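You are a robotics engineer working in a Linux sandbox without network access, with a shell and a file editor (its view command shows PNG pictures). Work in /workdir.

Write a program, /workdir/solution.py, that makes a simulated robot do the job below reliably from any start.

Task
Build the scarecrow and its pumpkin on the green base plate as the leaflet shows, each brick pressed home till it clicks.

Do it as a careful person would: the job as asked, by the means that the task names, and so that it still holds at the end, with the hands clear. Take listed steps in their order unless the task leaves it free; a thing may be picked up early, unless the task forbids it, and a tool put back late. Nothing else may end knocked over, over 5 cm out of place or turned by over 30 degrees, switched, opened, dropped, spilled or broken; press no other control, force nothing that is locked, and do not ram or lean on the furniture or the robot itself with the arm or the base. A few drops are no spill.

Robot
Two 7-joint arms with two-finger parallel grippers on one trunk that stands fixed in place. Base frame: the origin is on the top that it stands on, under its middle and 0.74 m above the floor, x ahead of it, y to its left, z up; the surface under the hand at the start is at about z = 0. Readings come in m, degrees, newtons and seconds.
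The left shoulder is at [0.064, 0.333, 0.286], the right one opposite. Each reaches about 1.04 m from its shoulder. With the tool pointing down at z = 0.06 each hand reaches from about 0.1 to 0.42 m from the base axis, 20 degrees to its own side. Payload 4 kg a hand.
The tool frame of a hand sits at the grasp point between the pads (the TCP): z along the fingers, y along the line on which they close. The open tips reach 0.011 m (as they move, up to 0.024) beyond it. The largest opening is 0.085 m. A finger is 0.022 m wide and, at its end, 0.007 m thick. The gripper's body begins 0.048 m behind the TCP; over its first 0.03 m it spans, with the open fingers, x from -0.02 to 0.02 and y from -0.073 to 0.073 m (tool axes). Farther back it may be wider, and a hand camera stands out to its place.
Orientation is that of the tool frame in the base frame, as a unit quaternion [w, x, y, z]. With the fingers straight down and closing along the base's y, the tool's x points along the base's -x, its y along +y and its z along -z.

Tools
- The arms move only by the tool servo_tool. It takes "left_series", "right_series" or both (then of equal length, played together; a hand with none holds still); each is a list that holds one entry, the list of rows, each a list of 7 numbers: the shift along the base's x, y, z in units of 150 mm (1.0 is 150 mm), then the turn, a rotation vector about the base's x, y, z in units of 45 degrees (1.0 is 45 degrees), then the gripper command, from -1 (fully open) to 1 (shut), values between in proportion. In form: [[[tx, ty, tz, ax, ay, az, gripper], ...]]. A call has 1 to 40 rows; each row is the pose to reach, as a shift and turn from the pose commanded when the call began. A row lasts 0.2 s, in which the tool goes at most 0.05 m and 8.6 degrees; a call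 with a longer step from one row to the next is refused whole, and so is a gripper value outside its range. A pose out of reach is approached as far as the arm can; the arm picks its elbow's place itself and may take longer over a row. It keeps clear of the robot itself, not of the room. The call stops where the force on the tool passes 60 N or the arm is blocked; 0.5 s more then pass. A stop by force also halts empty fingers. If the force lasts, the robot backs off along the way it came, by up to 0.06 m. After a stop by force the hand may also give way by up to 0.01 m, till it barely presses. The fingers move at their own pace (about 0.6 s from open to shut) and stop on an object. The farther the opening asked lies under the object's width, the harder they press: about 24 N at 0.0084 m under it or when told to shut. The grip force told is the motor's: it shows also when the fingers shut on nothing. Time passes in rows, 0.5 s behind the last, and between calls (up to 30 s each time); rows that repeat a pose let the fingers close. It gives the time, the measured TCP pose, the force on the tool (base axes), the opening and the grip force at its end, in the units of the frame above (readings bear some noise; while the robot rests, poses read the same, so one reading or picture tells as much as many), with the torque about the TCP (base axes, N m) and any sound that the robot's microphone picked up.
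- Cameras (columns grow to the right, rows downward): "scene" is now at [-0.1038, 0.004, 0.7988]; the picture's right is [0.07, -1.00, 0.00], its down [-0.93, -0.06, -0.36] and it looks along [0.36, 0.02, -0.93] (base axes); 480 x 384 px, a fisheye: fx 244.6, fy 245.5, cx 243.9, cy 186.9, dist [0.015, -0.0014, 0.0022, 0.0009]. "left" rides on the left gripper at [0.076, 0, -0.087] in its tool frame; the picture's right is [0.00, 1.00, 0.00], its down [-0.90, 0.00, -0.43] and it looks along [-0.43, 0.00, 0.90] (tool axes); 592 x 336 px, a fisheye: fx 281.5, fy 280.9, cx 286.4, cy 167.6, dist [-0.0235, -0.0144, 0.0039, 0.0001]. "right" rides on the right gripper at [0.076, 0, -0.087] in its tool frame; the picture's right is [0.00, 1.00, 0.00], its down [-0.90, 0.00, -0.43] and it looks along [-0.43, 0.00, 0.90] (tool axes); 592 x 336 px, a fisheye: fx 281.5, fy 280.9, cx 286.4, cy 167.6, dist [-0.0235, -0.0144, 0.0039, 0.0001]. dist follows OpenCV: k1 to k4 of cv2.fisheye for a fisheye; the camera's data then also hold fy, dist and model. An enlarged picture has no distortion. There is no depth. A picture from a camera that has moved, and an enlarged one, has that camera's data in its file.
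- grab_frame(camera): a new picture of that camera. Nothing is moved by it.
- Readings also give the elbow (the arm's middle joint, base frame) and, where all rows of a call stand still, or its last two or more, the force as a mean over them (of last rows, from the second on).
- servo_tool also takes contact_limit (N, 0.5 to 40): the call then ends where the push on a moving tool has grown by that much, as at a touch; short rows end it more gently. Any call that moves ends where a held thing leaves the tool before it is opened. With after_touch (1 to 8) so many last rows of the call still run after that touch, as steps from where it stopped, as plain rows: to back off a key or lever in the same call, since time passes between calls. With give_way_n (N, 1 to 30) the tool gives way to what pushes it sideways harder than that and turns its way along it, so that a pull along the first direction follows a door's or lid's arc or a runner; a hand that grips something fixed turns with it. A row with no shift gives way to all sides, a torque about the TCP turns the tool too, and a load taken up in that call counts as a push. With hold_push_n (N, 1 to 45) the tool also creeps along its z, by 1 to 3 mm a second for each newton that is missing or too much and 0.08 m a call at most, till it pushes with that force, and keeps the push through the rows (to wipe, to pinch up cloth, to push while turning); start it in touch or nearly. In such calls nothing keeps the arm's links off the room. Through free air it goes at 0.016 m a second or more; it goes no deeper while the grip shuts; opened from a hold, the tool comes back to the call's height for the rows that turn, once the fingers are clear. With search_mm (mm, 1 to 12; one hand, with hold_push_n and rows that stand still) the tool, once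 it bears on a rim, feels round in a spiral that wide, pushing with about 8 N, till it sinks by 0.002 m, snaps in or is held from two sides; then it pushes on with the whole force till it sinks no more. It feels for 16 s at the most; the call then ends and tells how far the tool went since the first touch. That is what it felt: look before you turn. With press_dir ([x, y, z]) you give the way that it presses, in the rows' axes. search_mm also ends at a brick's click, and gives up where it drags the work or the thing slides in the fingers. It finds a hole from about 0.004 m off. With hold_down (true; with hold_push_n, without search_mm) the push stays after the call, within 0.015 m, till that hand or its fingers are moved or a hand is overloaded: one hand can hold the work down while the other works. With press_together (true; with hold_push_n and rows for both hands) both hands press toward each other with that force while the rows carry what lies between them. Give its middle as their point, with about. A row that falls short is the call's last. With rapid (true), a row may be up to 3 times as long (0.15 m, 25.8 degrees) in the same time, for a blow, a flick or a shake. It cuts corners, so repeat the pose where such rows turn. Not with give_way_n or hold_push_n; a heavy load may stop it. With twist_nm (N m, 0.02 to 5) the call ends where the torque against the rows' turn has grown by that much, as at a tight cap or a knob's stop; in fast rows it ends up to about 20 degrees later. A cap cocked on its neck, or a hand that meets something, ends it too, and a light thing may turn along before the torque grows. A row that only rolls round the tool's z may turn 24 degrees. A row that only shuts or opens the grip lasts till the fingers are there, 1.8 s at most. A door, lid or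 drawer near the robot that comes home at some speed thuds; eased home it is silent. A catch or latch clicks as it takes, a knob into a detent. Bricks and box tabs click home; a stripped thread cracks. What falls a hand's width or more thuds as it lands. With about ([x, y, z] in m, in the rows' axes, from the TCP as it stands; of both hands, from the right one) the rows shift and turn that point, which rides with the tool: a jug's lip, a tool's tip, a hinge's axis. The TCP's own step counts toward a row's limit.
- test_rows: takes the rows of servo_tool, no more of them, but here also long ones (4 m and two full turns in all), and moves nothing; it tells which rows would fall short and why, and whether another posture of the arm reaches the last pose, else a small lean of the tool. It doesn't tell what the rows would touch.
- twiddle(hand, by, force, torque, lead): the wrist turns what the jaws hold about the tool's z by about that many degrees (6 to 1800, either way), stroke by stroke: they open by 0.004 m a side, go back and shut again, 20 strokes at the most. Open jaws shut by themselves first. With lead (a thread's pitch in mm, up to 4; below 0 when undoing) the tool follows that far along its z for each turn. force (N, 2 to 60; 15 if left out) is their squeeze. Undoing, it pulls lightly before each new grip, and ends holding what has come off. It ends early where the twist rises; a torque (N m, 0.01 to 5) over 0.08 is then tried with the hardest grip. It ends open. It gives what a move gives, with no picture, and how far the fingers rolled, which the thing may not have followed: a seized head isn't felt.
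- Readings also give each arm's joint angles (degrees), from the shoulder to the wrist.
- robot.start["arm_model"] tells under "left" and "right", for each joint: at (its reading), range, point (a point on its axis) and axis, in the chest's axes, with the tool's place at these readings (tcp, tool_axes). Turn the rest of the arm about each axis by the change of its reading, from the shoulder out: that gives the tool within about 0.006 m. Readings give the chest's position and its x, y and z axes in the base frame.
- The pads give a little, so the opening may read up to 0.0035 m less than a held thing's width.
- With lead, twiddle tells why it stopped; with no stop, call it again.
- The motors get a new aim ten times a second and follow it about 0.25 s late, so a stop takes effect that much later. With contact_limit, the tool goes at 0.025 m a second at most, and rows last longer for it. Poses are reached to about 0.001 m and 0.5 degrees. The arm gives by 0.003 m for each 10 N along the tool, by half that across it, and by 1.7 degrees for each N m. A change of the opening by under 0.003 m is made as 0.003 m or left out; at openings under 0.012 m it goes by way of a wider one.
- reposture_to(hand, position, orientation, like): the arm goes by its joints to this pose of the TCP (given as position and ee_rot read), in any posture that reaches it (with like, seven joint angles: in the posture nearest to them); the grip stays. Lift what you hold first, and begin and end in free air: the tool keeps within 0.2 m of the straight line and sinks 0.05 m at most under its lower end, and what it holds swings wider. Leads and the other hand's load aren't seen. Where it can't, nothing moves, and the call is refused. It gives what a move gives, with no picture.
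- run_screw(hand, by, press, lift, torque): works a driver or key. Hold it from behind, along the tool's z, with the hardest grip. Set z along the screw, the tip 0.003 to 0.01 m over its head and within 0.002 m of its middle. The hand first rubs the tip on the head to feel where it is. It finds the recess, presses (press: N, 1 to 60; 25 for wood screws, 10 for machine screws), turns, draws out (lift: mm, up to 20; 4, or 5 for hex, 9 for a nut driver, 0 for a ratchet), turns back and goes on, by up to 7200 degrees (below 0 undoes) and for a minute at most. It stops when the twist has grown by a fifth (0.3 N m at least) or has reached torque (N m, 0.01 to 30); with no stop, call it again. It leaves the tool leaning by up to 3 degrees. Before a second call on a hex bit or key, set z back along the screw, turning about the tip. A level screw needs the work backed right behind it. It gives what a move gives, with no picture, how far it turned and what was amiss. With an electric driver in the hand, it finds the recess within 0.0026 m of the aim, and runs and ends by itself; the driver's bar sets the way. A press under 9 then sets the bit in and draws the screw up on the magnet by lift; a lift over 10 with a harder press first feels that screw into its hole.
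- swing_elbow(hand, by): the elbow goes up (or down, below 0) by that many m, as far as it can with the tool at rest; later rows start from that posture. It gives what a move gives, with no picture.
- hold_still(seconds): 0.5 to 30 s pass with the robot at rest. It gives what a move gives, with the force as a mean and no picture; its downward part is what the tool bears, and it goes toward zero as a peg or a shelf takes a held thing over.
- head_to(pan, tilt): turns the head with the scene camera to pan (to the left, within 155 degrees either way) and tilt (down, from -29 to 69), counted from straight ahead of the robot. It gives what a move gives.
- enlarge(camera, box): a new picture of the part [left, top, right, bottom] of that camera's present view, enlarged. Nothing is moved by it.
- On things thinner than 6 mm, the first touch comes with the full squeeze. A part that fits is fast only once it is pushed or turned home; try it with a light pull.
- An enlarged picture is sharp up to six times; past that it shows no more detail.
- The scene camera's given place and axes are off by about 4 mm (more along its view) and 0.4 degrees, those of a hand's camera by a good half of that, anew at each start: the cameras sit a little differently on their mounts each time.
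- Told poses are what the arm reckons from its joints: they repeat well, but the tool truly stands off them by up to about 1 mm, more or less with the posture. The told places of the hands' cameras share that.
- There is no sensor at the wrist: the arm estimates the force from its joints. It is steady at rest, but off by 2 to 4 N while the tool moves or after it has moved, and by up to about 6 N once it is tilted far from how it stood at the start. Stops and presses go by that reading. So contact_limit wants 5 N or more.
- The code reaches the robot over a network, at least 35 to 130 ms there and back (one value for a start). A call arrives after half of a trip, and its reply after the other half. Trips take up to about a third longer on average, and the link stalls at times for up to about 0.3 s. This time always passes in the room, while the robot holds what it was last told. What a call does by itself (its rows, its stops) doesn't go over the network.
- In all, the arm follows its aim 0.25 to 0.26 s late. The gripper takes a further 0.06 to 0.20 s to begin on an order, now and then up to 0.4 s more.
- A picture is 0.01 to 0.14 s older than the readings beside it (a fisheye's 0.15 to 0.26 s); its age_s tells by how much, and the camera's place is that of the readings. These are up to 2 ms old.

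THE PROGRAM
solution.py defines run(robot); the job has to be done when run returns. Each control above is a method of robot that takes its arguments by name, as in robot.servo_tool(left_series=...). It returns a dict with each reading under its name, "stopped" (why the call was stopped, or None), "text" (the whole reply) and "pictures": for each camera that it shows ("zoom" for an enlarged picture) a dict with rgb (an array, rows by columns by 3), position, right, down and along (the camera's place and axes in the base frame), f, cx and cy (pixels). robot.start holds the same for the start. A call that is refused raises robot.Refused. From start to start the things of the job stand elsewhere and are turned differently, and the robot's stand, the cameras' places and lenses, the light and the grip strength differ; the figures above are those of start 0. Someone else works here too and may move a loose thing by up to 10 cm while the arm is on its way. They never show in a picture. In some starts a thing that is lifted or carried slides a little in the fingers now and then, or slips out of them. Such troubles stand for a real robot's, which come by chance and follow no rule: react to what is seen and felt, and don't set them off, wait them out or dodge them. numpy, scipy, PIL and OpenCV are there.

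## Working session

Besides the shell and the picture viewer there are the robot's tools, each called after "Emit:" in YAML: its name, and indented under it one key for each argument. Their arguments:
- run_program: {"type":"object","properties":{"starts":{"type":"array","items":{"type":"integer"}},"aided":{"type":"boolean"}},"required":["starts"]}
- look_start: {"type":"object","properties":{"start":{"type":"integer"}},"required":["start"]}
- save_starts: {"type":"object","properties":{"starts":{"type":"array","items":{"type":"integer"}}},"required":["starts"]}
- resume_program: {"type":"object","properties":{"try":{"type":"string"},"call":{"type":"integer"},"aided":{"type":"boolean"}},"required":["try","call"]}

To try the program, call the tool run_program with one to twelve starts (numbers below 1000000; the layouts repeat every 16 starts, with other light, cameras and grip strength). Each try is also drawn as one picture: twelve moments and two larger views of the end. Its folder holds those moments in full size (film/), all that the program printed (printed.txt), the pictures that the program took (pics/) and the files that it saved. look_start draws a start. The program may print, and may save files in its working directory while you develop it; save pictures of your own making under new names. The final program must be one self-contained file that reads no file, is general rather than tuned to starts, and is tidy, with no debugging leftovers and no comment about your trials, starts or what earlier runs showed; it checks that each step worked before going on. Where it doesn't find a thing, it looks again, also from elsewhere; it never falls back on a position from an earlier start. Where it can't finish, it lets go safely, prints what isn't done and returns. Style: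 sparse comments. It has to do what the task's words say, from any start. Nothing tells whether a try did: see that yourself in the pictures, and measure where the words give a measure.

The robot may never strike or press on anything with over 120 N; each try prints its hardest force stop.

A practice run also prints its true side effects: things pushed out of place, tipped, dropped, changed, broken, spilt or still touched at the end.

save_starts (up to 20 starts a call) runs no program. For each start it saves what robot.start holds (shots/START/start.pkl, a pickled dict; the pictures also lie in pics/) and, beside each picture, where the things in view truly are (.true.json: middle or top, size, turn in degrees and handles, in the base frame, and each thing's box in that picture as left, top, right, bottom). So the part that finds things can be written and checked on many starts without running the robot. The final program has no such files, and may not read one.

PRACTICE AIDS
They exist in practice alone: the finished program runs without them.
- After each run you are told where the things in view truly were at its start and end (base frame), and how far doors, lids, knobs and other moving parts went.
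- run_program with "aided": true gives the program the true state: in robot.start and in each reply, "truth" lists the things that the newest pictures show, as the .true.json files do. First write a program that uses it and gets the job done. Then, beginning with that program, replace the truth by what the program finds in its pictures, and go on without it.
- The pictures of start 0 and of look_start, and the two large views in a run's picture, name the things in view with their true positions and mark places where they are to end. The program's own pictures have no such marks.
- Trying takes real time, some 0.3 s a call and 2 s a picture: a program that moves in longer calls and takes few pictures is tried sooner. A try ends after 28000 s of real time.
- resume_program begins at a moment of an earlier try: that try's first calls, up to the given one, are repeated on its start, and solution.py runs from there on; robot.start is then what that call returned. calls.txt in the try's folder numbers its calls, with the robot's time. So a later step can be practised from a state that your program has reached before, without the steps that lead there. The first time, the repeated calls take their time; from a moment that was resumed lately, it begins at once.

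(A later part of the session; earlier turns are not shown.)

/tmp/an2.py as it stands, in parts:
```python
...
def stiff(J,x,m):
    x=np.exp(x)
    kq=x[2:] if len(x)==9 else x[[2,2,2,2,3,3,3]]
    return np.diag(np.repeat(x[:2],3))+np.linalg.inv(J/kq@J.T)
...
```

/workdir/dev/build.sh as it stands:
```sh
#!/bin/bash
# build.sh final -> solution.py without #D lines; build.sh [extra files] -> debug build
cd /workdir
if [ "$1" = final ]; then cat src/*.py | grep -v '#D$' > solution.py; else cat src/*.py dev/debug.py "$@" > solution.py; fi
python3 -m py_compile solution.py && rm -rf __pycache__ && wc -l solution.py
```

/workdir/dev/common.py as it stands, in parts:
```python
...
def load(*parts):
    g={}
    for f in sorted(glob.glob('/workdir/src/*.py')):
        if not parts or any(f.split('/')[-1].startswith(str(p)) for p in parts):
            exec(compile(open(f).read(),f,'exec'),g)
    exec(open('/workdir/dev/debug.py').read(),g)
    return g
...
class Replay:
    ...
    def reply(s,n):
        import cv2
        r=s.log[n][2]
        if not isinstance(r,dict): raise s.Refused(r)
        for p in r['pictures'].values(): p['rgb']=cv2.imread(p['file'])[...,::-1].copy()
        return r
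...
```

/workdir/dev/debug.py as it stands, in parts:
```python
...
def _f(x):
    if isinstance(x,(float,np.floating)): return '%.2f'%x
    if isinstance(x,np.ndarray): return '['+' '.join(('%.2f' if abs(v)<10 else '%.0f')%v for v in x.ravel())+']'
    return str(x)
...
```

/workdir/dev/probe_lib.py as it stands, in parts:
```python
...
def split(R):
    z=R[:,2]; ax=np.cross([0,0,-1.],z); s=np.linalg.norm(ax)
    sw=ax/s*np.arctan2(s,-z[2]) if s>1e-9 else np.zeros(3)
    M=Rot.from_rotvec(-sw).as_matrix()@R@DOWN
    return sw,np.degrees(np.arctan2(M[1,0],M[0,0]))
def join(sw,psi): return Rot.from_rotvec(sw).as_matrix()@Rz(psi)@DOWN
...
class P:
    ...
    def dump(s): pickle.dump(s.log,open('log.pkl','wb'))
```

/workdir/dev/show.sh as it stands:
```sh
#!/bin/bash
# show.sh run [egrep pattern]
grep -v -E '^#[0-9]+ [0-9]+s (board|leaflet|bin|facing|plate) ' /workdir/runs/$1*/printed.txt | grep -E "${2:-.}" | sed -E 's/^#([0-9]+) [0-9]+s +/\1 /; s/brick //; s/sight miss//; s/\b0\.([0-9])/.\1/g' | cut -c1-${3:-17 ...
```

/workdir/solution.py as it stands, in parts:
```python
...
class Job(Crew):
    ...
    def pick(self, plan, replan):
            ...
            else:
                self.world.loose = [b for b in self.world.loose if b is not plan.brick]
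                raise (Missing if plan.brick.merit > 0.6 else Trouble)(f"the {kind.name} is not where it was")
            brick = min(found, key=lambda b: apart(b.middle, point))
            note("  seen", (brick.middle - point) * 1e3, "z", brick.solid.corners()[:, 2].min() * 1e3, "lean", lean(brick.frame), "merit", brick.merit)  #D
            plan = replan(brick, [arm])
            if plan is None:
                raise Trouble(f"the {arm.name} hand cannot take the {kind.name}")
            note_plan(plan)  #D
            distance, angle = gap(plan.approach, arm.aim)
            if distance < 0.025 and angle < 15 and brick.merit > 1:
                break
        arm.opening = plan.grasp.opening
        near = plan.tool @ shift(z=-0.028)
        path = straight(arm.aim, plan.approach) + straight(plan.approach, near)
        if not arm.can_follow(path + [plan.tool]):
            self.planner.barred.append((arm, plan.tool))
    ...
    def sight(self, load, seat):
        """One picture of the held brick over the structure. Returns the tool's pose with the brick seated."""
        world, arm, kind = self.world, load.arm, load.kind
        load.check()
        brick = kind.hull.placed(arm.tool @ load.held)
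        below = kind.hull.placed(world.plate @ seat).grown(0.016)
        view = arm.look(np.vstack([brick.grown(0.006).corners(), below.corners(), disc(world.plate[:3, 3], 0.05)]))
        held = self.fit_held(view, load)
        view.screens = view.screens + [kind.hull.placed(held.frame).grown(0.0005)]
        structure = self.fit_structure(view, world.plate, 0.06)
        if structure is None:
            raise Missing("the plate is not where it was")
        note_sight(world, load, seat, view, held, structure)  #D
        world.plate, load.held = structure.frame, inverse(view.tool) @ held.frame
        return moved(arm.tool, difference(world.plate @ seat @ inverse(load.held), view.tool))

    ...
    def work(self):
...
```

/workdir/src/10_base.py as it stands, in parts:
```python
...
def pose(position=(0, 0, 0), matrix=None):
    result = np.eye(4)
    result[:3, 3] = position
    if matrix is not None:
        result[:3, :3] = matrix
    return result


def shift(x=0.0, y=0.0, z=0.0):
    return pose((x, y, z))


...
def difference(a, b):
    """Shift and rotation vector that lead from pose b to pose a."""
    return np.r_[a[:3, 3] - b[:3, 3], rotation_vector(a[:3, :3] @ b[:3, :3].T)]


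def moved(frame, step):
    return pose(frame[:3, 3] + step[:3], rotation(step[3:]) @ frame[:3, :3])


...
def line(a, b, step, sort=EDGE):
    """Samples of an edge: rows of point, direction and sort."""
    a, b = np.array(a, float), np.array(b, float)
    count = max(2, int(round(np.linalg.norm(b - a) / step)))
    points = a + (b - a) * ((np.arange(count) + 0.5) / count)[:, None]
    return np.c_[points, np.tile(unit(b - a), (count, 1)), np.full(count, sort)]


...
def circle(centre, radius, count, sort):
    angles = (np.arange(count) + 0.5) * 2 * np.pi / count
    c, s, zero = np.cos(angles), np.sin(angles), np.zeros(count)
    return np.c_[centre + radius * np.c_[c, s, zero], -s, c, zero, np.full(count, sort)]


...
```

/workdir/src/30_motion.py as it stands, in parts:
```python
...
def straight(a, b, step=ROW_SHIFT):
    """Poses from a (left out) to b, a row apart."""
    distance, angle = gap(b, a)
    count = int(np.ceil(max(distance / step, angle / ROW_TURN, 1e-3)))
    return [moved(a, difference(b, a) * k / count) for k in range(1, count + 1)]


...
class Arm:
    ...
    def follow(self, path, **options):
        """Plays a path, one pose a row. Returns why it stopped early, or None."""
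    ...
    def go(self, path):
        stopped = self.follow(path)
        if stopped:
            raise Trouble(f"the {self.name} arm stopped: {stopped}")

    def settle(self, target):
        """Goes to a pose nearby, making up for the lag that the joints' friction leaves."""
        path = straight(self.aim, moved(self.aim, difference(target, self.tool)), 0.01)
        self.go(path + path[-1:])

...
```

```bash
cd /workdir && export OMP_NUM_THREADS=1 OPENBLAS_NUM_THREADS=1 && sed -n '275,284p' runs/016_start1/calls.txt | cut -c1-150; dev/show.sh 016_start3 . 190 | sed -n '60,125p'
```

```text
275 383.2 s servo_tool
276 384.2 s servo_tool
277 385.2 s servo_tool
278 386.2 s servo_tool
279 387.2 s servo_tool
280 388.2 s servo_tool
281 389.2 s servo_tool
282 390.2 s servo_tool
283 390.3 s enlarge
284 391.6 s servo_tool
233 press .0:0 .9:2 1.3:5 1.4:10 1.4:14 1.6:18 1.8:23 | side [.40 .30] moved [.00 -.20] 
234  [.11 .10 2.92 -.34 -.52 -.01] slid [.10 .20] plate [.20 .10] sup [.79 .86] .83 [.85 .80]
252 press .0:0 1.8:-1 3.9:-0 5.5:2 5.6:7 5.6:12 5.6:16 5.7:18 6.1:21 7.3:24 7.5:28 7.6:31 8.2:34 | side [2.70 .40] moved [.00 .00] CLICK
253 plan left red 2x8 [309 353 19] -> arms cost 1.48 tilt 10.00 w 38
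259 seen [.31 -.36 -.15] z 8.71 lean .30 merit 1.96
259 plan left red 2x8 [310 352 18] -> arms cost 1.79 tilt 9.95 w 38
262 > F [.30 1.20 .40] z 45.20 w 38.90 ["stopped in row 6 (left hand): the force on the tool changed by as much as was asked; the commanded pose now lies on the row's line, as far along as t
263 !! the fingers met something at the red 2x8 brick
263 plan left red 2x8 [310 352 18] -> arms cost 1.78 tilt 9.95 w 38
266 seen [-.11 .07 -.04] z 8.67 lean .27 merit 1.96
266 plan left red 2x8 [310 352 18] -> arms cost 1.70 tilt 9.94 w 38
269 > F [.30 .40 1.40] z 44.80 w 38.90 ["stopped in row 6 (left hand): the force on the tool changed by as much as was asked; the commanded pose now lies on the row's line, as far along as t
270 !! the fingers met something at the red 2x8 brick
270 plan left red 2x8 [310 352 18] -> arms cost 1.70 tilt 9.94 w 38
273 seen [-.05 -.02 -.07] z 8.57 lean .29 merit 1.96
273 plan left red 2x8 [310 352 18] -> arms cost 1.67 tilt 9.92 w 38
281  [-.50 1.71 40 -2.24 -.48 -.26] slid [3.70 .50] plate [.70 1.80] sup [.86 .88] .83 [.94 .85]
284  [.56 -1.14 12 .96 .36 .25] slid [.00 .10] plate [.30 .90] sup [.89 .89] .84 [.92 .83]
287 off [.01 .21 4.75 -.53 .37 .33]
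293 press .0:0 1.2:3 1.1:6 1.2:11 1.5:16 1.6:19 1.7:24 | side [-.30 1.00] moved [-.10 -.10] 
294  [-.76 -.84 3.97 -.27 -.57 .50] slid [.20 1.10] plate [.80 .80] sup [.86 .87] .86 [.94 .84]
298 off [.31 -.93 4.74 -.00 .09 .19]
303 press .0:0 .5:3 .5:7 .9:15 .9:18 1.0:24 | side [-1.10 .20] moved [-1.70 .40] 
304  [-.58 -.86 4.00 -.37 -.43 .17] slid [.10 .40] plate [.20 .10] sup [.84 .86] .88 [.94 .82]
308 off [-.04 -.20 4.78 -.01 -.23 -.26]
313 press .0:0 .6:4 .6:6 .7:10 .7:15 .8:24 | side [-3.00 2.20] moved [.20 .10] 
314  [.88 -.58 3.66 -.75 -.24 -.38] slid [.20 .60] plate [.50 .20] sup [.87 .87] .90 [.94 .84]
318 off [-.10 .06 6.15 -.14 .11 .27]
323 press .0:0 .0:3 .0:9 .1:11 .2:18 .2:23 | side [-.10 2.10] moved [-.10 .10] 
324  [-.47 -.11 3.78 -.33 -.56 .19] slid [2.40 .30] plate [.30 .30] sup [.73 .86] .84 [.92 .86]
344 press .0:0 2.0:-2 2.4:2 2.5:10 2.5:12 2.6:16 2.7:22 2.7:26 2.8:30 2.9:35 2.9:40 2.9:43 3.0:49 3.0:54 | side [-.90 .50] moved [-.20 .40] 
345 plan left yellow 2x2 [440 73 13] -> left hand cost .06 tilt 19.01 w 47
353 seen [-.37 -.89 2.32] z .29 lean 17.50 merit 1.88
353 plan left yellow 2x2 [440 72 16] -> left hand cost .09 tilt 17.50 w 47
361 structure 3 [.71 .64] .54
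361  [-.79 1.02 45 .65 -2.10 -.17] slid [.40 1.30] plate [.60 1.10] sup [.88 .70] .89 [.71 .64]
364  [.03 -.48 12 .09 .30 -.27] slid [.00 .20] plate [.40 .10] sup [.86 .74] .89 [.63 .65]
367 off [.26 -.24 7.67 -.01 .19 .10]
372 press .0:0 .0:6 5.5:-1 7.3:-4 9.0:-1 10.2:-0 | side [-5.20 -2.90] moved [-2.60 .40] 
373  [2.90 1.76 -1.02 .72 4.38 -.63] slid [1.70 4.30] plate [.80 .60] sup [.67 .41] .73 [.64 .61]
386 press .0:0 1.6:1 3.6:-2 5.8:0 7.3:1 8.6:3 10.3:6 12.5:4 | side [-1.70 -1.60] moved [-3.70 .80] 
387 plan left yellow 2x2 [256 357 18] -> right hand cost .89 tilt 17.86 w 47
393 seen [-2.55 -.80 .64] z 8.58 lean 1.36 merit 1.90
393 plan left yellow 2x2 [254 357 19] -> right hand cost .96 tilt 18.11 w 47
401  [.68 -1.59 48 -1.42 -.52 -.01] slid [1.00 1.60] plate [1.00 .20] sup [.95 .77] .84 [.69 .68]
404  [-.39 .25 12 .24 -.28 -.03] slid [.00 .10] plate [.20 .10] sup [.95 .76] .82 [.70 .71]
407 off [.66 -.37 7.11 .05 -.10 -.05]
415 press .0:0 4.0:-5 5.1:-3 6.5:-0 6.8:3 7.3:6 7.3:11 7.3:16 7.4:20 | side [-.20 -.90] moved [.40 .40] 
416  [-.03 1.65 -.01 .46 -.12 -.08] slid [.00 .20] plate [.80 .30] sup [.94 .75] .82 [.73 .74]
432 press .0:0 1.7:0 3.7:1 4.6:3 4.9:6 5.2:10 6.3:11 6.8:13 7.9:12 10.0:12 12.0:13 | side [6.20 -2.50] moved [12 -5.80] 
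433 plan left orange round [154 386 9.60] -> head cost 1.57 tilt 32.00 w 47
441 seen [1.16 .50 .46] z .36 lean .37 merit 1.88
441 plan left orange round [156 386 10] -> head cost 1.58 tilt 31.96 w 47
449 structure 7 [.41 .49] .34
449  [.08 -.30 47 1.15 1.29 .95] slid [.20 1.10] plate [1.70 .80] sup [.77 .62] .52 [.41 .49]
452 structure 7 [.48 .57] .41
452  [-.22 .10 12 .36 -.07 .27] slid [.10 .50] plate [.40 .30] sup [.80 .60] .59 [.48 .57]
455 off [.45 .45 5.85 .05 -.05 .03]
458 press .0:0 .3:3 1.4:6 3.3:6 | side [.90 -1.70] moved [-.60 .10] CLICK
459 structure 7 [.48 .65] .45
459  [-.21 .09 2.95 -1.39 .43 -.23] slid [.10 1.20] plate [.50 .60] sup [.77 .60] .57 [.48 .65]
462 plan left black 2x4 plate [339 -70 12] -> brim cost .22 tilt .00 w 47
468 seen [-.66 -.50 -.11] z 8.82 lean .12 merit 1.91
468 plan left black 2x4 plate [338 -71 12] -> brim cost .23 tilt .12 w 47
476  [-.49 -.16 45 -.17 .23 -.03] slid [.70 .30] plate [.40 .20] sup [.86 .72] .83 [.68 .62]
479 structure 1 [.63 .58] .55
```

```bash
cd /workdir && export OMP_NUM_THREADS=1 OPENBLAS_NUM_THREADS=1 && cat > /tmp/a.py <<'E'
import sys; sys.path.insert(0,'/workdir/dev')
from common import *
import numpy as np
g=load(); r=Replay('016_start1')
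for n in (277,282,287,292,297,298,299,300,303):
    x=r.log[n][2]; print(n,r.log[n][0],x['right_position'],x['right_ee_rot'],x['right_wrist_force'],x['right_wrist_torque'],x['right_width'])
print(r.log[277][2].keys())
E
python3 /tmp/a.py
cat > dev/probe_search.py <<'E'
def run(robot):
    class R:
        start=dict(robot.start)
        def __getattr__(s,k): return getattr(robot,k)
    a=Arm.__new__(Arm); a.robot,a.name,a.reply=robot,'right',robot.start
    a.aim,a.opening,a.clicks,a.pops=a.tool,0,0,0
    globals()['note_reply']=lambda *x:None
    seated=moved(a.tool,-np.array([.62e-3,-.56e-3,5.34e-3,*np.radians([.04,.26,.30])]))
    for off,mm in (((1.2,0),2),((0,1.2),2),((-1.2,0),3),((0,-1.5),3),((1.5,1.5),3),((0,0),2)):
        for h in (0.009,0.007,0.005): a.settle(shift(off[0]*1e-3,off[1]*1e-3,h)@seated)
        d0=difference(a.tool,seated)*np.repeat([1e3,57.3],3); t0=a.reply['time']; f0=a.force
        a.follow([a.aim]*2,hold_push_n=10,search_mm=mm)
        print(off,mm,_f(d0[:3]),'->',_f(difference(a.tool,seated)*np.repeat([1e3,57.3],3)),_f(a.force-f0),'%.1fs'%(a.reply['time']-t0),[l[:300] for l in a.reply['text'].split('\n') if l.strip() and 'joints allow' not in l and not l.startswith(('time','left_','right_','chest','head'))])
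        a.follow([a.aim]*2)
        print('   after plain',_f(difference(a.tool,seated)*np.repeat([1e3,57.3],3)),_f(a.force-f0))
        a.follow(straight(a.aim,shift(z=0.012)@seated,0.003))
        print('   up',_f(difference(a.tool,seated)*np.repeat([1e3,57.3],3)),_f(a.force-f0),a.reply.get('heard'))
E
dev/build.sh dev/probe_search.py
```

```text
277 servo_tool [0.3125, -0.2269, 0.1282] [0.004, 0.784, -0.62, -0.005] [-0.1, 0.9, 0.6] [0.01, -0.1, 0.21] 0.0316
282 servo_tool [0.3125, -0.227, 0.1268] [0.001, 0.784, -0.62, -0.002] [-1.7, 0.5, 23.7] [-0.22, -0.18, 0.24] 0.0316
287 servo_tool [0.3114, -0.2264, 0.1273] [0.004, 0.781, -0.624, -0.005] [0.0, 0.3, 0.4] [0.02, -0.04, 0.23] 0.0316
292 servo_tool [0.3115, -0.2263, 0.1266] [0.002, 0.783, -0.622, -0.006] [-1.6, 0.4, 23.8] [0.11, 0.31, 0.38] 0.0316
297 servo_tool [0.3111, -0.2262, 0.1276] [0.002, 0.783, -0.623, -0.006] [0.8, 0.8, -0.9] [-0.12, -0.03, 0.19] 0.0316
298 servo_tool [0.311, -0.2264, 0.1262] [0.002, 0.783, -0.623, -0.006] [-0.8, 0.0, -0.3] [0.0, -0.06, 0.36] 0.0316
299 servo_tool [0.3114, -0.2263, 0.1239] [0.001, 0.783, -0.623, -0.006] [-0.8, 0.2, 1.3] [-0.05, -0.2, 0.27] 0.0316
300 servo_tool [0.3112, -0.2262, 0.1239] [0.001, 0.783, -0.623, -0.006] [-0.5, 1.9, 7.0] [-0.24, -0.23, 0.21] 0.0316
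303 servo_tool [0.3112, -0.2263, 0.1237] [-0.003, 0.783, -0.622, -0.005] [-0.1, 0.1, 19.0] [0.02, -0.11, 0.3] 0.0316
dict_keys(['stopped', 'text', 'time', 'left_position', 'left_ee_rot', 'left_wrist_force', 'left_wrist_torque', 'left_width', 'left_grasp_force', 'left_joint angles', 'left_elbow', 'right_position', 'right_ee_rot', 'right_wrist_force', 'right_wrist_torque', 'right_width', 'right_grasp_force', 'right_joint angles', 'right_elbow', "right joints allow a turn about the tool's z of", 'chest position', 'chest axes', 'head pan, tilt', 'pictures'])
1907 solution.py
```

Emit:
resume_program:
  try: "016_start1"
  call: 277
  aided: false

```text
start 1: the program ran to its end; ended at 513 s after 36 calls; force stops 0; side effects: scarecrow is still touched; picture: runs/017_start1/film.png
truly, at the start (base frame, m): green base plate middle [0.324, -0.221, 0.014], turned -78.0 degrees; brown two-by-three brick middle [0.188, -0.555, 0.012], turned 9.0 degrees; brown two-by-three brick middle [0.254, -0.419, 0.021], turned 176.0 degrees; blue two-by-two brick middle [0.444, 0.049, 0.016], turned -2.0 degrees; blue two-by-two brick middle [0.377, 0.049, 0.021], turned 159.0 degrees; blue two-by-six brick middle [0.436, -0.057, 0.02], turned 43.0 degrees; red two-by-four brick middle [0.311, -0.38, 0.021], turned 87.0 degrees; red two-by-eight brick middle [0.31, -0.048, 0.021], turned 90.0 degrees; yellow two-by-two brick middle [0.466, -0.249, 0.012], turned 46.0 degrees; yellow two-by-two brick middle [0.126, -0.037, 0.012], turned -168.0 degrees; orange round brick middle [0.25, 0.005, 0.021], turned 90.0 degrees; black two-by-four building plate middle [0.364, -0.397, 0.014], turned 79.0 degrees; black two-by-two brick middle [0.187, -0.39,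 0.012], turned 135.0 degrees; orange round brick middle [0.186, 0.114, 0.012], turned -149.0 degrees; scarecrow leaflet middle [0.622, -0.313, 0.133], turned -89.0 degrees; brick play board middle [0.325, -0.23, 0.005], turned -90.0 degrees
truly, at the end (base frame, m): green base plate middle [0.331, -0.219, 0.014], turned -75.0 degrees; brown two-by-three brick middle [0.315, -0.19, 0.027], turned 15.0 degrees; brown two-by-three brick middle [0.331, -0.252, 0.027], turned -165.0 degrees; blue two-by-two brick middle [0.324, -0.254, 0.046], turned 15.0 degrees; blue two-by-two brick middle [0.307, -0.192, 0.046], turned -165.0 degrees; blue two-by-six brick middle [0.316, -0.223, 0.066], turned 105.0 degrees; red two-by-four brick middle [0.316, -0.223, 0.085], turned 105.0 degrees; red two-by-eight brick middle [0.316, -0.223, 0.104], turned 104.0 degrees; yellow two-by-two brick middle [0.466, -0.249, 0.012], turned 46.0 degrees; yellow two-by-two brick middle [0.126, -0.037, 0.012], turned -168.0 degrees; orange round brick middle [0.25, 0.005, 0.021], turned 91.0 degrees; black two-by-four building plate middle [0.364, -0.397, 0.014], turned 79.0 degrees; black two-by-two brick middle [0.187, -0.39, 0.012], turned 135.0 degrees; orange round brick middle [0.186, 0.114, 0.012], turned -149.0 degrees; brick play board middle [0.325, -0.23, 0.005], turned -90.0 degrees; scarecrow leaflet middle [0.622, -0.313, 0.133], turned -89.0 degrees
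(1.2, 0) 2 [0.92 0.04 4.84] -> [-4.88 2.74 2.44 -0.12 0.08 -4.43] [-1.40 2.60 7.20] 17.2s ['the right tool went since the first touch: [-0.0061, 0.0024, -0.0018]']
   after plain [-4.68 2.64 2.44 0.02 0.26 -4.35] [-1.20 2.80 8.20]
   up [-6.48 2.24 5.74 0.08 -0.22 -3.78] [0.20 1.90 -2.20] None
(0, 1.2) 2 [0.42 1.84 5.54] -> [1.42 2.94 0.54 0.20 0.28 0.37] [0.20 -4.00 8.90] 17.2s ['the right tool went since the first touch: [0.0006, 0.0008, -0.0015]']
   after plain [1.52 3.14 0.44 0.20 0.28 0.46] [-0.20 -2.80 9.30]
   up [-4.18 3.34 0.74 -0.07 -0.40 -4.10] [2.60 -3.90 6.70] None
(-1.2, 0) 3 [-0.88 0.24 5.24] -> [-2.98 3.44 0.04 -0.05 0.33 0.94] [0.10 0.80 0.40] 9.7s ['the right tool went since the first touch: [-0.0016, 0.0032, -0.0004]', 'heard: click', 'stopped in row 2 (right hand): it sank and bears again, or is held from two sides; the commanded pose is now the measured one']
   after plain [-2.98 3.44 0.04 -0.05 0.33 0.94] [-0.20 1.10 2.00]
   up [0.82 -0.56 12 0.00 -0.15 -0.11] [-0.70 0.70 0.20] None
(0, -1.5) 3 [-0.68 -0.86 5.54] -> [-0.78 1.84 -0.06 0.06 0.10 1.27] [-1.40 -0.20 7.90] 17.4s ['the right tool went since the first touch: [-0.001, 0.0027, -0.0004]']
   after plain [0.12 2.34 -0.46 0.17 -0.13 1.36] [1.30 -0.90 6.50]
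   up [-0.28 3.74 3.54 0.08 -0.06 -0.11] [0.10 -0.40 -0.90] None
(1.5, 1.5) 3 [1.62 2.04 5.04] -> [-0.48 4.94 -0.66 0.11 0.35 -0.36] [-3.60 0.50 11] 17.4s ['the right tool went since the first touch: [-0.0019, 0.003, -0.0002]']
   after plain [0.72 5.44 -0.46 0.04 0.26 -0.27] [1.00 -0.50 5.60]
   up [0.72 6.14 -0.46 0.06 0.10 -0.27] [2.50 -3.80 8.20] None
(0, 0) 2 [0.12 0.14 5.54] -> [2.12 1.74 -0.76 -0.08 -0.08 1.61] [-1.70 -0.30 7.50] 17.6s ['the right tool went since the first touch: [0.0013, 0.0014, -0.0003]']
   after plain [3.22 1.94 -1.06 0.01 -0.15 1.52] [0.00 -0.50 7.60]
   up [3.02 2.74 -1.76 -0.69 -0.48 1.11] [-0.50 -20 32] None
```

```bash
cd /workdir && export OMP_NUM_THREADS=1 OPENBLAS_NUM_THREADS=1 && cat > /tmp/a.py <<'E'
import sys; sys.path.insert(0,'/workdir/dev')
from common import *
import numpy as np
g=load(); f=glob.glob('/workdir/runs/*/stiff.pkl')[0]; o=pickle.load(open(f,'rb'))
a0=None
for tag,name,aim,tool,j,F,T in o[:23]:
    if tag=='free': a0=aim
    k=np.repeat([1e3,57.3],3)
    print(tag,g['_f'](g['difference'](aim,a0)[:2]*1e3),g['_f'](g['difference'](tool,aim)*k),g['_f'](F),g['_f'](T))
E
python3 /tmp/a.py
```

```text
free [0.00 0.00] [0.30 1.00 0.40 0.11 -0.23 0.00] [-0.30 0.10 -0.80] [0.02 0.10 0.14]
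step [0.30 0.00] [0.00 0.90 0.80 0.11 -0.23 0.00] [-0.30 0.10 -0.80] [0.01 0.09 0.15]
step [0.60 0.00] [-0.40 0.90 0.70 0.11 -0.23 0.00] [-0.20 0.00 -0.80] [0.03 0.09 0.15]
step [0.90 0.00] [0.20 1.00 0.60 0.11 -0.23 0.00] [-0.50 0.40 0.10] [0.01 0.07 0.27]
step [1.20 0.00] [-0.10 1.00 0.70 0.11 -0.23 0.00] [-0.50 0.50 0.00] [0.00 0.08 0.27]
step [0.90 0.00] [0.10 1.00 0.70 0.11 -0.23 0.00] [-0.40 0.40 0.00] [0.02 0.07 0.28]
step [0.60 0.00] [0.50 1.00 0.70 0.11 -0.23 0.00] [-0.50 0.50 0.10] [0.00 0.07 0.27]
step [0.30 0.00] [0.10 0.80 0.90 0.11 -0.23 0.00] [-0.60 0.90 0.50] [-0.05 -0.08 0.26]
step [0.00 0.00] [0.50 0.80 0.90 0.11 -0.23 0.00] [-0.60 0.90 0.50] [-0.04 -0.08 0.26]
step [0.00 0.50] [0.50 0.30 0.80 0.11 -0.23 0.00] [-0.60 0.90 0.40] [-0.04 -0.08 0.27]
step [0.00 1.00] [0.50 -0.20 0.80 0.11 -0.23 0.00] [-0.60 0.90 0.40] [-0.05 -0.07 0.27]
step [0.00 0.50] [0.50 0.30 0.80 0.11 -0.23 0.00] [-0.50 0.90 0.40] [-0.05 -0.07 0.28]
step [0.00 0.00] [0.50 0.80 0.80 0.11 -0.23 0.00] [-0.50 0.90 0.50] [-0.04 -0.07 0.26]
wait [0.00 0.00] [0.50 0.80 0.80 0.11 -0.23 0.00] [-0.50 0.90 0.50] [-0.04 -0.07 0.27]
hop [0.00 0.00] [0.60 0.70 0.50 0.11 -0.23 0.00] [0.30 -0.20 -0.40] [0.22 0.05 0.43]
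hop [0.50 0.00] [0.30 0.30 0.50 0.11 -0.23 0.00] [0.70 0.10 0.40] [0.08 0.16 0.33]
hop [1.00 0.00] [-0.30 0.20 -0.60 0.23 -0.23 0.00] [-0.40 0.80 -0.90] [-0.02 -0.20 0.39]
hop [1.00 0.50] [0.20 0.20 0.40 0.23 -0.23 0.00] [-0.40 -0.10 0.40] [-0.07 -0.02 0.53]
hop [1.00 1.00] [0.20 0.60 0.00 0.23 -0.23 0.00] [-0.20 -0.20 -0.90] [0.21 -0.04 0.29]
hop [0.50 1.00] [-0.20 0.40 0.40 0.11 -0.23 0.00] [1.00 0.10 -1.00] [0.13 0.22 0.22]
hop [0.00 1.00] [0.30 0.30 0.10 0.23 -0.23 0.00] [0.20 0.80 0.20] [0.03 0.18 0.32]
hop [0.00 0.50] [0.30 0.40 0.20 0.11 -0.23 0.00] [0.30 -0.50 -0.90] [0.22 0.01 0.26]
hop [0.00 0.00] [0.50 0.00 0.30 0.11 -0.23 0.00] [0.30 -0.20 0.40] [0.04 0.22 0.43]
```

```bash
cd /workdir && cat > dev/probe_dither.py <<'E'
def run(robot):
    import pickle
    a=Arm.__new__(Arm); a.robot,a.name,a.reply=robot,'right',robot.start
    a.aim,a.opening,a.clicks,a.pops=a.tool,0,0,0
    globals()['note_reply']=lambda *x:None
    K=np.repeat([1e3,57.3],3)
    seated=moved(a.tool,-np.array([.62e-3,-.56e-3,5.34e-3,*np.radians([.04,.26,.30])]))
    rng=np.random.default_rng(0); out=[]
    def rec(tag,t): out.append((tag,difference(a.tool,t)*K,difference(a.aim,t)*K,a.force,a.reply['time']))
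    def circle_dither(t,amp,n,rot):
        path=[]
        for k in range(n):
            s=amp*(1-k/n); ph=k*2*np.pi/4.6
            d=np.r_[s*np.cos(ph),s*np.sin(ph),0.5*s*np.cos(ph+1)]*1e-3
            r=np.radians(rot*(1-k/n)*np.array([np.cos(ph+2),np.sin(ph+2),np.sin(ph+.7)]))
            path.append(moved(t,np.r_[d,r]))
        return path+[t]
    a.settle(shift(z=.010)@seated)
    for rep in range(5):
        t=pose(np.r_[rng.uniform(-2e-3,2e-3,2),.009])@seated
        for tag,amp,n,rot in (('plain',0,0,0),('d2.5x14',2.5,14,.8),('d2.5x28',2.5,28,.8),('d1.5x14',1.5,14,0)):
            away=moved(t,np.r_[rng.normal(0,3e-3,2),.004,rng.normal(0,.01,3)])
            a.go([away]*2)
            a.go(circle_dither(t,amp,n,rot)+[t]); rec(tag,t)
    pickle.dump(out,open('out.pkl','wb'))
E
dev/build.sh dev/probe_dither.py
```

```text
1915 solution.py
```

Emit:
resume_program:
  try: "016_start1"
  call: 277
  aided: false

```text
start 1: the program ran to its end; ended at 482 s after 41 calls; force stops 0; side effects: scarecrow is still touched; picture: runs/018_start1/film.png
truly, at the start (base frame, m): green base plate middle [0.324, -0.221, 0.014], turned -78.0 degrees; brown two-by-three brick middle [0.188, -0.555, 0.012], turned 9.0 degrees; brown two-by-three brick middle [0.254, -0.419, 0.021], turned 176.0 degrees; blue two-by-two brick middle [0.444, 0.049, 0.016], turned -2.0 degrees; blue two-by-two brick middle [0.377, 0.049, 0.021], turned 159.0 degrees; blue two-by-six brick middle [0.436, -0.057, 0.02], turned 43.0 degrees; red two-by-four brick middle [0.311, -0.38, 0.021], turned 87.0 degrees; red two-by-eight brick middle [0.31, -0.048, 0.021], turned 90.0 degrees; yellow two-by-two brick middle [0.466, -0.249, 0.012], turned 46.0 degrees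; yellow two-by-two brick middle [0.126, -0.037, 0.012], turned -168.0 degrees; orange round brick middle [0.25, 0.005, 0.021], turned 90.0 degrees; black two-by-four building plate middle [0.364, -0.397, 0.014], turned 79.0 degrees; black two-by-two brick middle [0.187, -0.39, 0.012], turned 135.0 degrees; orange round brick middle [0.186, 0.114, 0.012], turned -149.0 degrees; scarecrow leaflet middle [0.622, -0.313, 0.133], turned -89.0 degrees; brick play board middle [0.325, -0.23, 0.005], turned -90.0 degrees
truly, at the end (base frame, m): green base plate middle [0.326, -0.221, 0.014], turned -77.0 degrees; blue two-by-six brick middle [0.31, -0.225, 0.066], turned 103.0 degrees; red two-by-four brick middle [0.31, -0.225, 0.085], turned 103.0 degrees; red two-by-eight brick middle [0.314, -0.223, 0.109], turned 103.0 degrees; yellow two-by-two brick middle [0.466, -0.249, 0.012], turned 46.0 degrees; yellow two-by-two brick middle [0.126, -0.037, 0.012], turned -168.0 degrees; orange round brick middle [0.25, 0.005, 0.021], turned 91.0 degrees; black two-by-four building plate middle [0.364, -0.397, 0.014], turned 79.0 degrees; black two-by-two brick middle [0.187, -0.39, 0.012], turned 135.0 degrees; orange round brick middle [0.186, 0.114, 0.012], turned -149.0 degrees; brick play board middle [0.325, -0.23, 0.005], turned -90.0 degrees; scarecrow leaflet middle [0.622, -0.313, 0.133], turned -89.0 degrees
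```

```bash
cd /workdir && cat > /tmp/a.py <<'E'
import sys,glob,pickle,numpy as np
f=sorted(glob.glob('/workdir/runs/*/out.pkl'))[-1]; o=pickle.load(open(f,'rb'))
np.set_printoptions(precision=2,suppress=True,linewidth=150)
for x in sorted(o,key=lambda x:x[0]): print(x[0],x[1]-x[2],x[3])
E
python3 /tmp/a.py
```

```text
d1.5x14 [-0.83 -0.04 -0.66  0.18 -0.29  0.21] [-0.3  0.8  0.1]
d1.5x14 [-0.56 -0.35 -0.26  0.23 -0.04 -0.36] [-0.5  1.3  0.8]
d1.5x14 [-0.45  0.08 -0.26  0.09 -0.22 -0.04] [-0.3  1.  -0.2]
d1.5x14 [-0.58  0.27  0.04  0.09 -0.22  0.05] [-0.8 -0.3 -0.9]
d1.5x14 [-0.59 -0.33 -0.36 -0.05 -0.4  -0.2 ] [-1.3  0.6 -0.8]
d2.5x14 [-0.43  0.86 -0.36 -0.09 -0.08 -0.2 ] [1.3 0.8 0.9]
d2.5x14 [-0.76 -0.15  0.04  0.15  0.03 -0.2 ] [-0.8  0.4 -0.3]
d2.5x14 [-1.25  0.38 -0.86 -0.05 -0.4   0.05] [-1.1 -0.1  1.6]
d2.5x14 [-0.78  0.17 -0.16  0.09 -0.22  0.05] [-0.6  0.2 -0.3]
d2.5x14 [-0.59  0.27 -0.36  0.   -0.15  0.05] [-0.6  0.1  0.8]
d2.5x28 [-0.73  0.06 -0.86 -0.16 -0.17  0.21] [-0.6  0.9 -0.1]
d2.5x28 [-0.66 -0.05 -0.06 -0.14 -0.33 -0.36] [-1.5  0.8  0.9]
d2.5x28 [-0.35  0.08 -0.16  0.09 -0.22 -0.04] [-0.9  0.3 -0.4]
d2.5x28 [-0.88 -0.13 -0.16  0.18 -0.29 -0.2 ] [ 0.1 -0.3 -0.8]
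d2.5x28 [-0.59  0.27 -0.36  0.04 -0.47 -0.2 ] [0.1 0.3 0.6]
plain [-0.33  0.46  0.14 -0.09 -0.08  0.05] [-0.3 -0.1  1.3]
plain [-0.36  0.25 -0.66  0.18 -0.29 -0.43] [0.  0.6 0. ]
plain [-0.35  0.48 -0.16  0.33 -0.12  0.21] [-1.2  0.9 -0.7]
plain [-0.88 -0.23 -0.46  0.09 -0.22  0.05] [-0.6  0.  -0.2]
plain [-0.39 -0.03 -0.76  0.09 -0.22  0.05] [-0.8  1.6 -1. ]
```

```bash
cd /workdir && cat > dev/probe_peck.py <<'E'
def run(robot):
    import pickle
    a=Arm.__new__(Arm); a.robot,a.name,a.reply=robot,'right',robot.start
    a.aim,a.opening,a.clicks,a.pops=a.tool,0,0,0
    globals()['note_reply']=lambda *x:None
    K=np.repeat([1e3,57.3],3)
    seated=moved(a.tool,-np.array([.62e-3,-.56e-3,5.34e-3,*np.radians([.04,.26,.30])]))
    rng=np.random.default_rng(1); out=[]
    def rec(tag,t): out.append((tag,difference(a.tool,seated)*K,difference(a.aim,seated)*K,a.force,a.reply['time']))
    for rep in range(70):
        t=pose(np.r_[rng.uniform(-1.1e-3,1.1e-3,2)+[-.2e-3,.1e-3],0])@seated
        a.go([shift(z=.008)@a.aim,shift(z=.008)@t,shift(z=.006)@t,shift(z=.004)@t,shift(z=.002)@t,shift(z=.0012)@t,shift(z=.0012)@t]); rec('peck',t)
    a.go([shift(z=.008)@a.aim]*2)
    pickle.dump(out,open('out.pkl','wb'))
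E
dev/build.sh dev/probe_peck.py
```

```text
1904 solution.py
```

Emit:
resume_program:
  try: "016_start1"
  call: 277
  aided: false

```text
start 1: the program ran to its end; ended at 526 s after 71 calls; force stops 0; side effects: scarecrow is still touched; picture: runs/019_start1/film.png
truly, at the start (base frame, m): green base plate middle [0.324, -0.221, 0.014], turned -78.0 degrees; brown two-by-three brick middle [0.188, -0.555, 0.012], turned 9.0 degrees; brown two-by-three brick middle [0.254, -0.419, 0.021], turned 176.0 degrees; blue two-by-two brick middle [0.444, 0.049, 0.016], turned -2.0 degrees; blue two-by-two brick middle [0.377, 0.049, 0.021], turned 159.0 degrees; blue two-by-six brick middle [0.436, -0.057, 0.02], turned 43.0 degrees; red two-by-four brick middle [0.311, -0.38, 0.021], turned 87.0 degrees; red two-by-eight brick middle [0.31, -0.048, 0.021], turned 90.0 degrees; yellow two-by-two brick middle [0.466, -0.249, 0.012], turned 46.0 degrees; yellow two-by-two brick middle [0.126, -0.037, 0.012], turned -168.0 degrees; orange round brick middle [0.25, 0.005, 0.021], turned 90.0 degrees; black two-by-four building plate middle [0.364, -0.397, 0.014], turned 79.0 degrees; black two-by-two brick middle [0.187, -0.39, 0.012], turned 135.0 degrees; orange round brick middle [0.186, 0.114, 0.012], turned -149.0 degrees; scarecrow leaflet middle [0.622, -0.313, 0.133], turned -89.0 degrees; brick play board middle [0.325, -0.23, 0.005], turned -90.0 degrees
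truly, at the end (base frame, m): green base plate middle [0.327, -0.221, 0.02], turned -77.0 degrees; brown two-by-three brick middle [0.312, -0.192, 0.033], turned 13.0 degrees; brown two-by-three brick middle [0.327, -0.254, 0.033], turned -167.0 degrees; blue two-by-six brick middle [0.312, -0.225, 0.071], turned 103.0 degrees; red two-by-eight brick middle [0.312, -0.225, 0.113], turned 103.0 degrees; yellow two-by-two brick middle [0.466, -0.249, 0.012], turned 46.0 degrees; yellow two-by-two brick middle [0.126, -0.037, 0.012], turned -168.0 degrees; orange round brick middle [0.25, 0.005, 0.021], turned 91.0 degrees; black two-by-four building plate middle [0.364, -0.397, 0.014], turned 79.0 degrees; black two-by-two brick middle [0.187, -0.39, 0.012], turned 135.0 degrees; orange round brick middle [0.186, 0.114, 0.012], turned -149.0 degrees; brick play board middle [0.325, -0.23, 0.005], turned -90.0 degrees; scarecrow leaflet middle [0.622, -0.313, 0.133], turned -89.0 degrees
```

```bash
cd /workdir && cat > /tmp/a.py <<'E'
import sys,glob,pickle,numpy as np
f=sorted(glob.glob('/workdir/runs/*/out.pkl'))[-1]; o=pickle.load(open(f,'rb'))
import cv2
im=np.full((600,600,3),255,np.uint8)
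for k in range(-3,4):
    cv2.line(im,(300+k*75,0),(300+k*75,600),(220,220,220)); cv2.line(im,(0,300+k*75),(600,300+k*75),(220,220,220))
for i,x in enumerate(o):
    p=x[1]; c=(int(300+p[0]*150),int(300-p[1]*150))
    col=(0,0,255) if p[2]>3.6 else (0,160,0) if p[2]>2.3 else (255,0,0)
    cv2.circle(im,c,3,col,-1); cv2.putText(im,'%d:%.1f'%(i,p[2]),(c[0]+3,c[1]),0,.35,col)
cv2.imwrite('/tmp/peck.png',im)
print(' '.join('%.1f/%.0f'%(x[1][2],x[3][2]) for x in o))
E
python3 /tmp/a.py
```

```text
4.0/7 4.0/9 3.2/6 3.3/6 3.2/6 3.1/5 2.9/6 3.2/7 3.2/6 3.2/5 3.1/6 3.1/6 3.1/6 3.0/6 2.9/4 3.0/6 3.0/6 2.9/5 2.8/7 2.8/5 2.8/5 2.9/5 2.9/7 2.7/4 2.9/7 2.9/5 2.9/7 2.8/7 2.8/6 2.8/6 3.0/6 3.0/4 3.1/6 3.0/7 2.8/6 3.0/6 3.0/5 3.0/7 2.9/4 2.9/4 3.0/5 3.0/4 3.0/6 3.0/7 2.9/7 2.8/6 2.8/5 2.8/3 2.7/7 2.9/3 2.7/4 2.8/6 2.8/6 2.8/7 2.7/6 2.9/7 2.6/6 2.8/7 2.9/6 2.7/7 2.9/4 2.8/7 2.8/3 2.8/6 2.8/6 2.7/2 2.7/5 2.7/5 2.9/6 2.8/6
```

View /tmp/peck.png

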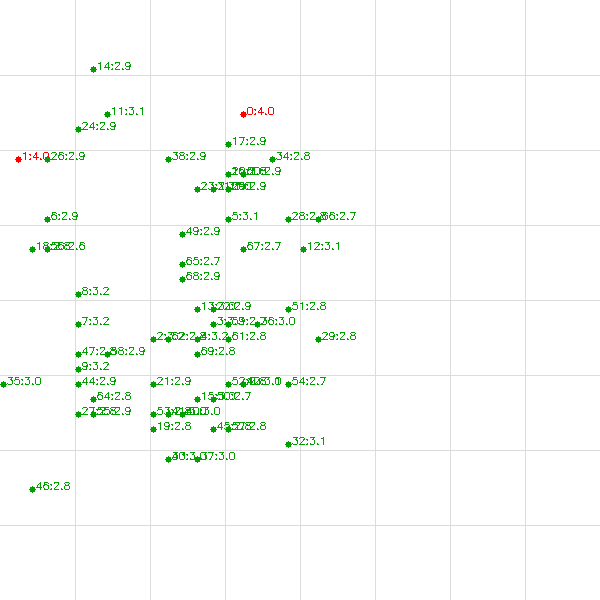

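```bash
cd /workdir && export OMP_NUM_THREADS=1 OPENBLAS_NUM_THREADS=1 && cat > /tmp/rep.py <<'E'
import sys; sys.path.insert(0,'/workdir/dev')
from common import *
import numpy as np, io, contextlib
run=sys.argv[1]; r=Replay(run); g={}
exec(open(r.dir+'/solution.py').read(),g)
g['_log']=lambda *a:None
out=[]; picks=[]
def ns(w,load,seat,view,held,st):
    out.append(dict(n=r.n,rgb=view.rgb,cam=view.frame,f=view.f,c=view.centre,tool=view.tool,white=view.white,width=load.arm.width,kind=load.kind.name,held=load.held.copy(),grasp=load.grasp.tool,seat=seat,plate=w.plate.copy(),built=[s.name for s in w.built],hf=held.frame,sf=st.frame,clicks=load.arm.clicks))
g['note_sight']=ns
def np_(p): picks.append(dict(n=r.n,tool=p.tool,brick=p.brick.frame,kind=p.brick.kind.name,loose=[(b.kind.name,b.frame) for b in J.world.loose],plate=J.world.plate,board=J.world.board,leaflet=J.world.leaflet,bin=J.world.bin))
g['note_plan']=np_
J=g['Job'](r)
try:
    with contextlib.redirect_stdout(io.StringIO()): J.work()
except BaseException as e: print('ended',r.n,repr(e)[:100])
pickle.dump((out,picks),open(f'/tmp/sights_{run}.pkl','wb')); print(len(out))
E
(time python3 /tmp/rep.py 016_start1) 2>&1 | grep -v -E '^(user|sys|$)' & (python3 /tmp/rep.py 016_start3); wait
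```

```text
43
real	0m48.617s
ended 594 SystemExit('held in trouble')
45
```

```bash
cd /workdir && export OMP_NUM_THREADS=1 OPENBLAS_NUM_THREADS=1 && (timeout 300 python3 /tmp/rep.py 014_start0 &) ; cat > /tmp/a.py <<'E'
import sys; sys.path.insert(0,'/workdir/dev')
from common import *
import numpy as np
g=load(); r=Replay('016_start3'); S,P=pickle.load(open('/tmp/sights_016_start3.pkl','rb'))
f=g['_f']
for p in P:
    if p['n'] in (259,266,273):
        print(p['n'],f(p['tool'][:3,3]*1e3),f(p['tool'][:3,2]),f(p['tool'][:3,0]),'plate',f(p['plate'][:3,3]*1e3),g['heading'](p['plate']),'brick',g['heading'](p['brick']))
print([(k,f(F[:3,3]*1e3)) for k,F in P[-1]['loose']])
for p in P:
    if p['n']==259: print([(k,f(F[:3,3]*1e3),round(g['heading'](F))) for k,F in p['loose']], f(p['board'][:3,3]),f(p['leaflet'][:3,3]),g['heading'](p['leaflet']))
for n in (261,262,268,269,275,276,277):
    x=r.log[n][2]; print(n,r.log[n][0],x['left_position'],x['left_wrist_force'],x['left_wrist_torque'],x['left_width'],(x['stopped'] or '')[:400])
print(r.reply(259)['pictures']['zoom']['file'])
E
python3 /tmp/a.py
```

```text
259 [310 355 40] [0.01 -0.17 -0.98] [0.00 -0.98 0.17] plate [322 91 15] -27.177138182197776 brick 90.24445548448126
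266 [310 355 40] [0.01 -0.17 -0.98] [0.00 -0.98 0.17] plate [322 91 15] -27.177138182197776 brick 90.2427419359142
273 [310 355 40] [0.01 -0.17 -0.99] [0.00 -0.99 0.17] plate [322 91 15] -27.177138182197776 brick 90.22234268703403
[('orange round brick', '[189 530 19]')]
[('red 2x8 brick', '[310 352 28]', 90), ('yellow 2x2 brick', '[257 357 28]', 41), ('black 2x4 plate', '[339 -70 15]', 78), ('yellow 2x2 brick', '[444 73 23]', 66), ('black 2x2 brick', '[170 14 19]', 43), ('orange round brick', '[154 386 19]', 87)] [0.32 0.17 0.00] [0.57 0.20 0.00] -87.99999999999999
261 servo_tool [0.309, 0.3603, 0.0674] [-0.1, 0.9, 0.4] [-0.09, -0.02, 0.06] 0.0389 
262 servo_tool [0.3095, 0.3559, 0.0452] [0.3, 1.2, 0.4] [-0.07, -0.01, -0.11] 0.0389 stopped in row 6 (left hand): the force on the tool changed by as much as was asked; the commanded pose now lies on the row's line, as far along as the tool got
268 servo_tool [0.3085, 0.3595, 0.0672] [-0.8, -0.2, -0.7] [0.03, -0.14, -0.01] 0.0389 
269 servo_tool [0.3091, 0.3563, 0.0448] [0.3, 0.4, 1.4] [0.03, 0.2, -0.13] 0.0389 stopped in row 6 (left hand): the force on the tool changed by as much as was asked; the commanded pose now lies on the row's line, as far along as the tool got
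275 servo_tool [0.3091, 0.3597, 0.0672] [0.2, -0.2, 1.1] [0.11, 0.11, -0.02] 0.0389 
276 servo_tool [0.3094, 0.3547, 0.0399] [0.7, -0.7, 0.8] [0.21, 0.19, -0.13] 0.0389 
277 servo_tool [0.3094, 0.3547, 0.0399] [0.8, -0.6, 0.8] [0.19, 0.2, -0.13] 0.0316 
/workdir/runs/016_start3/pics/292_zoom.png
```

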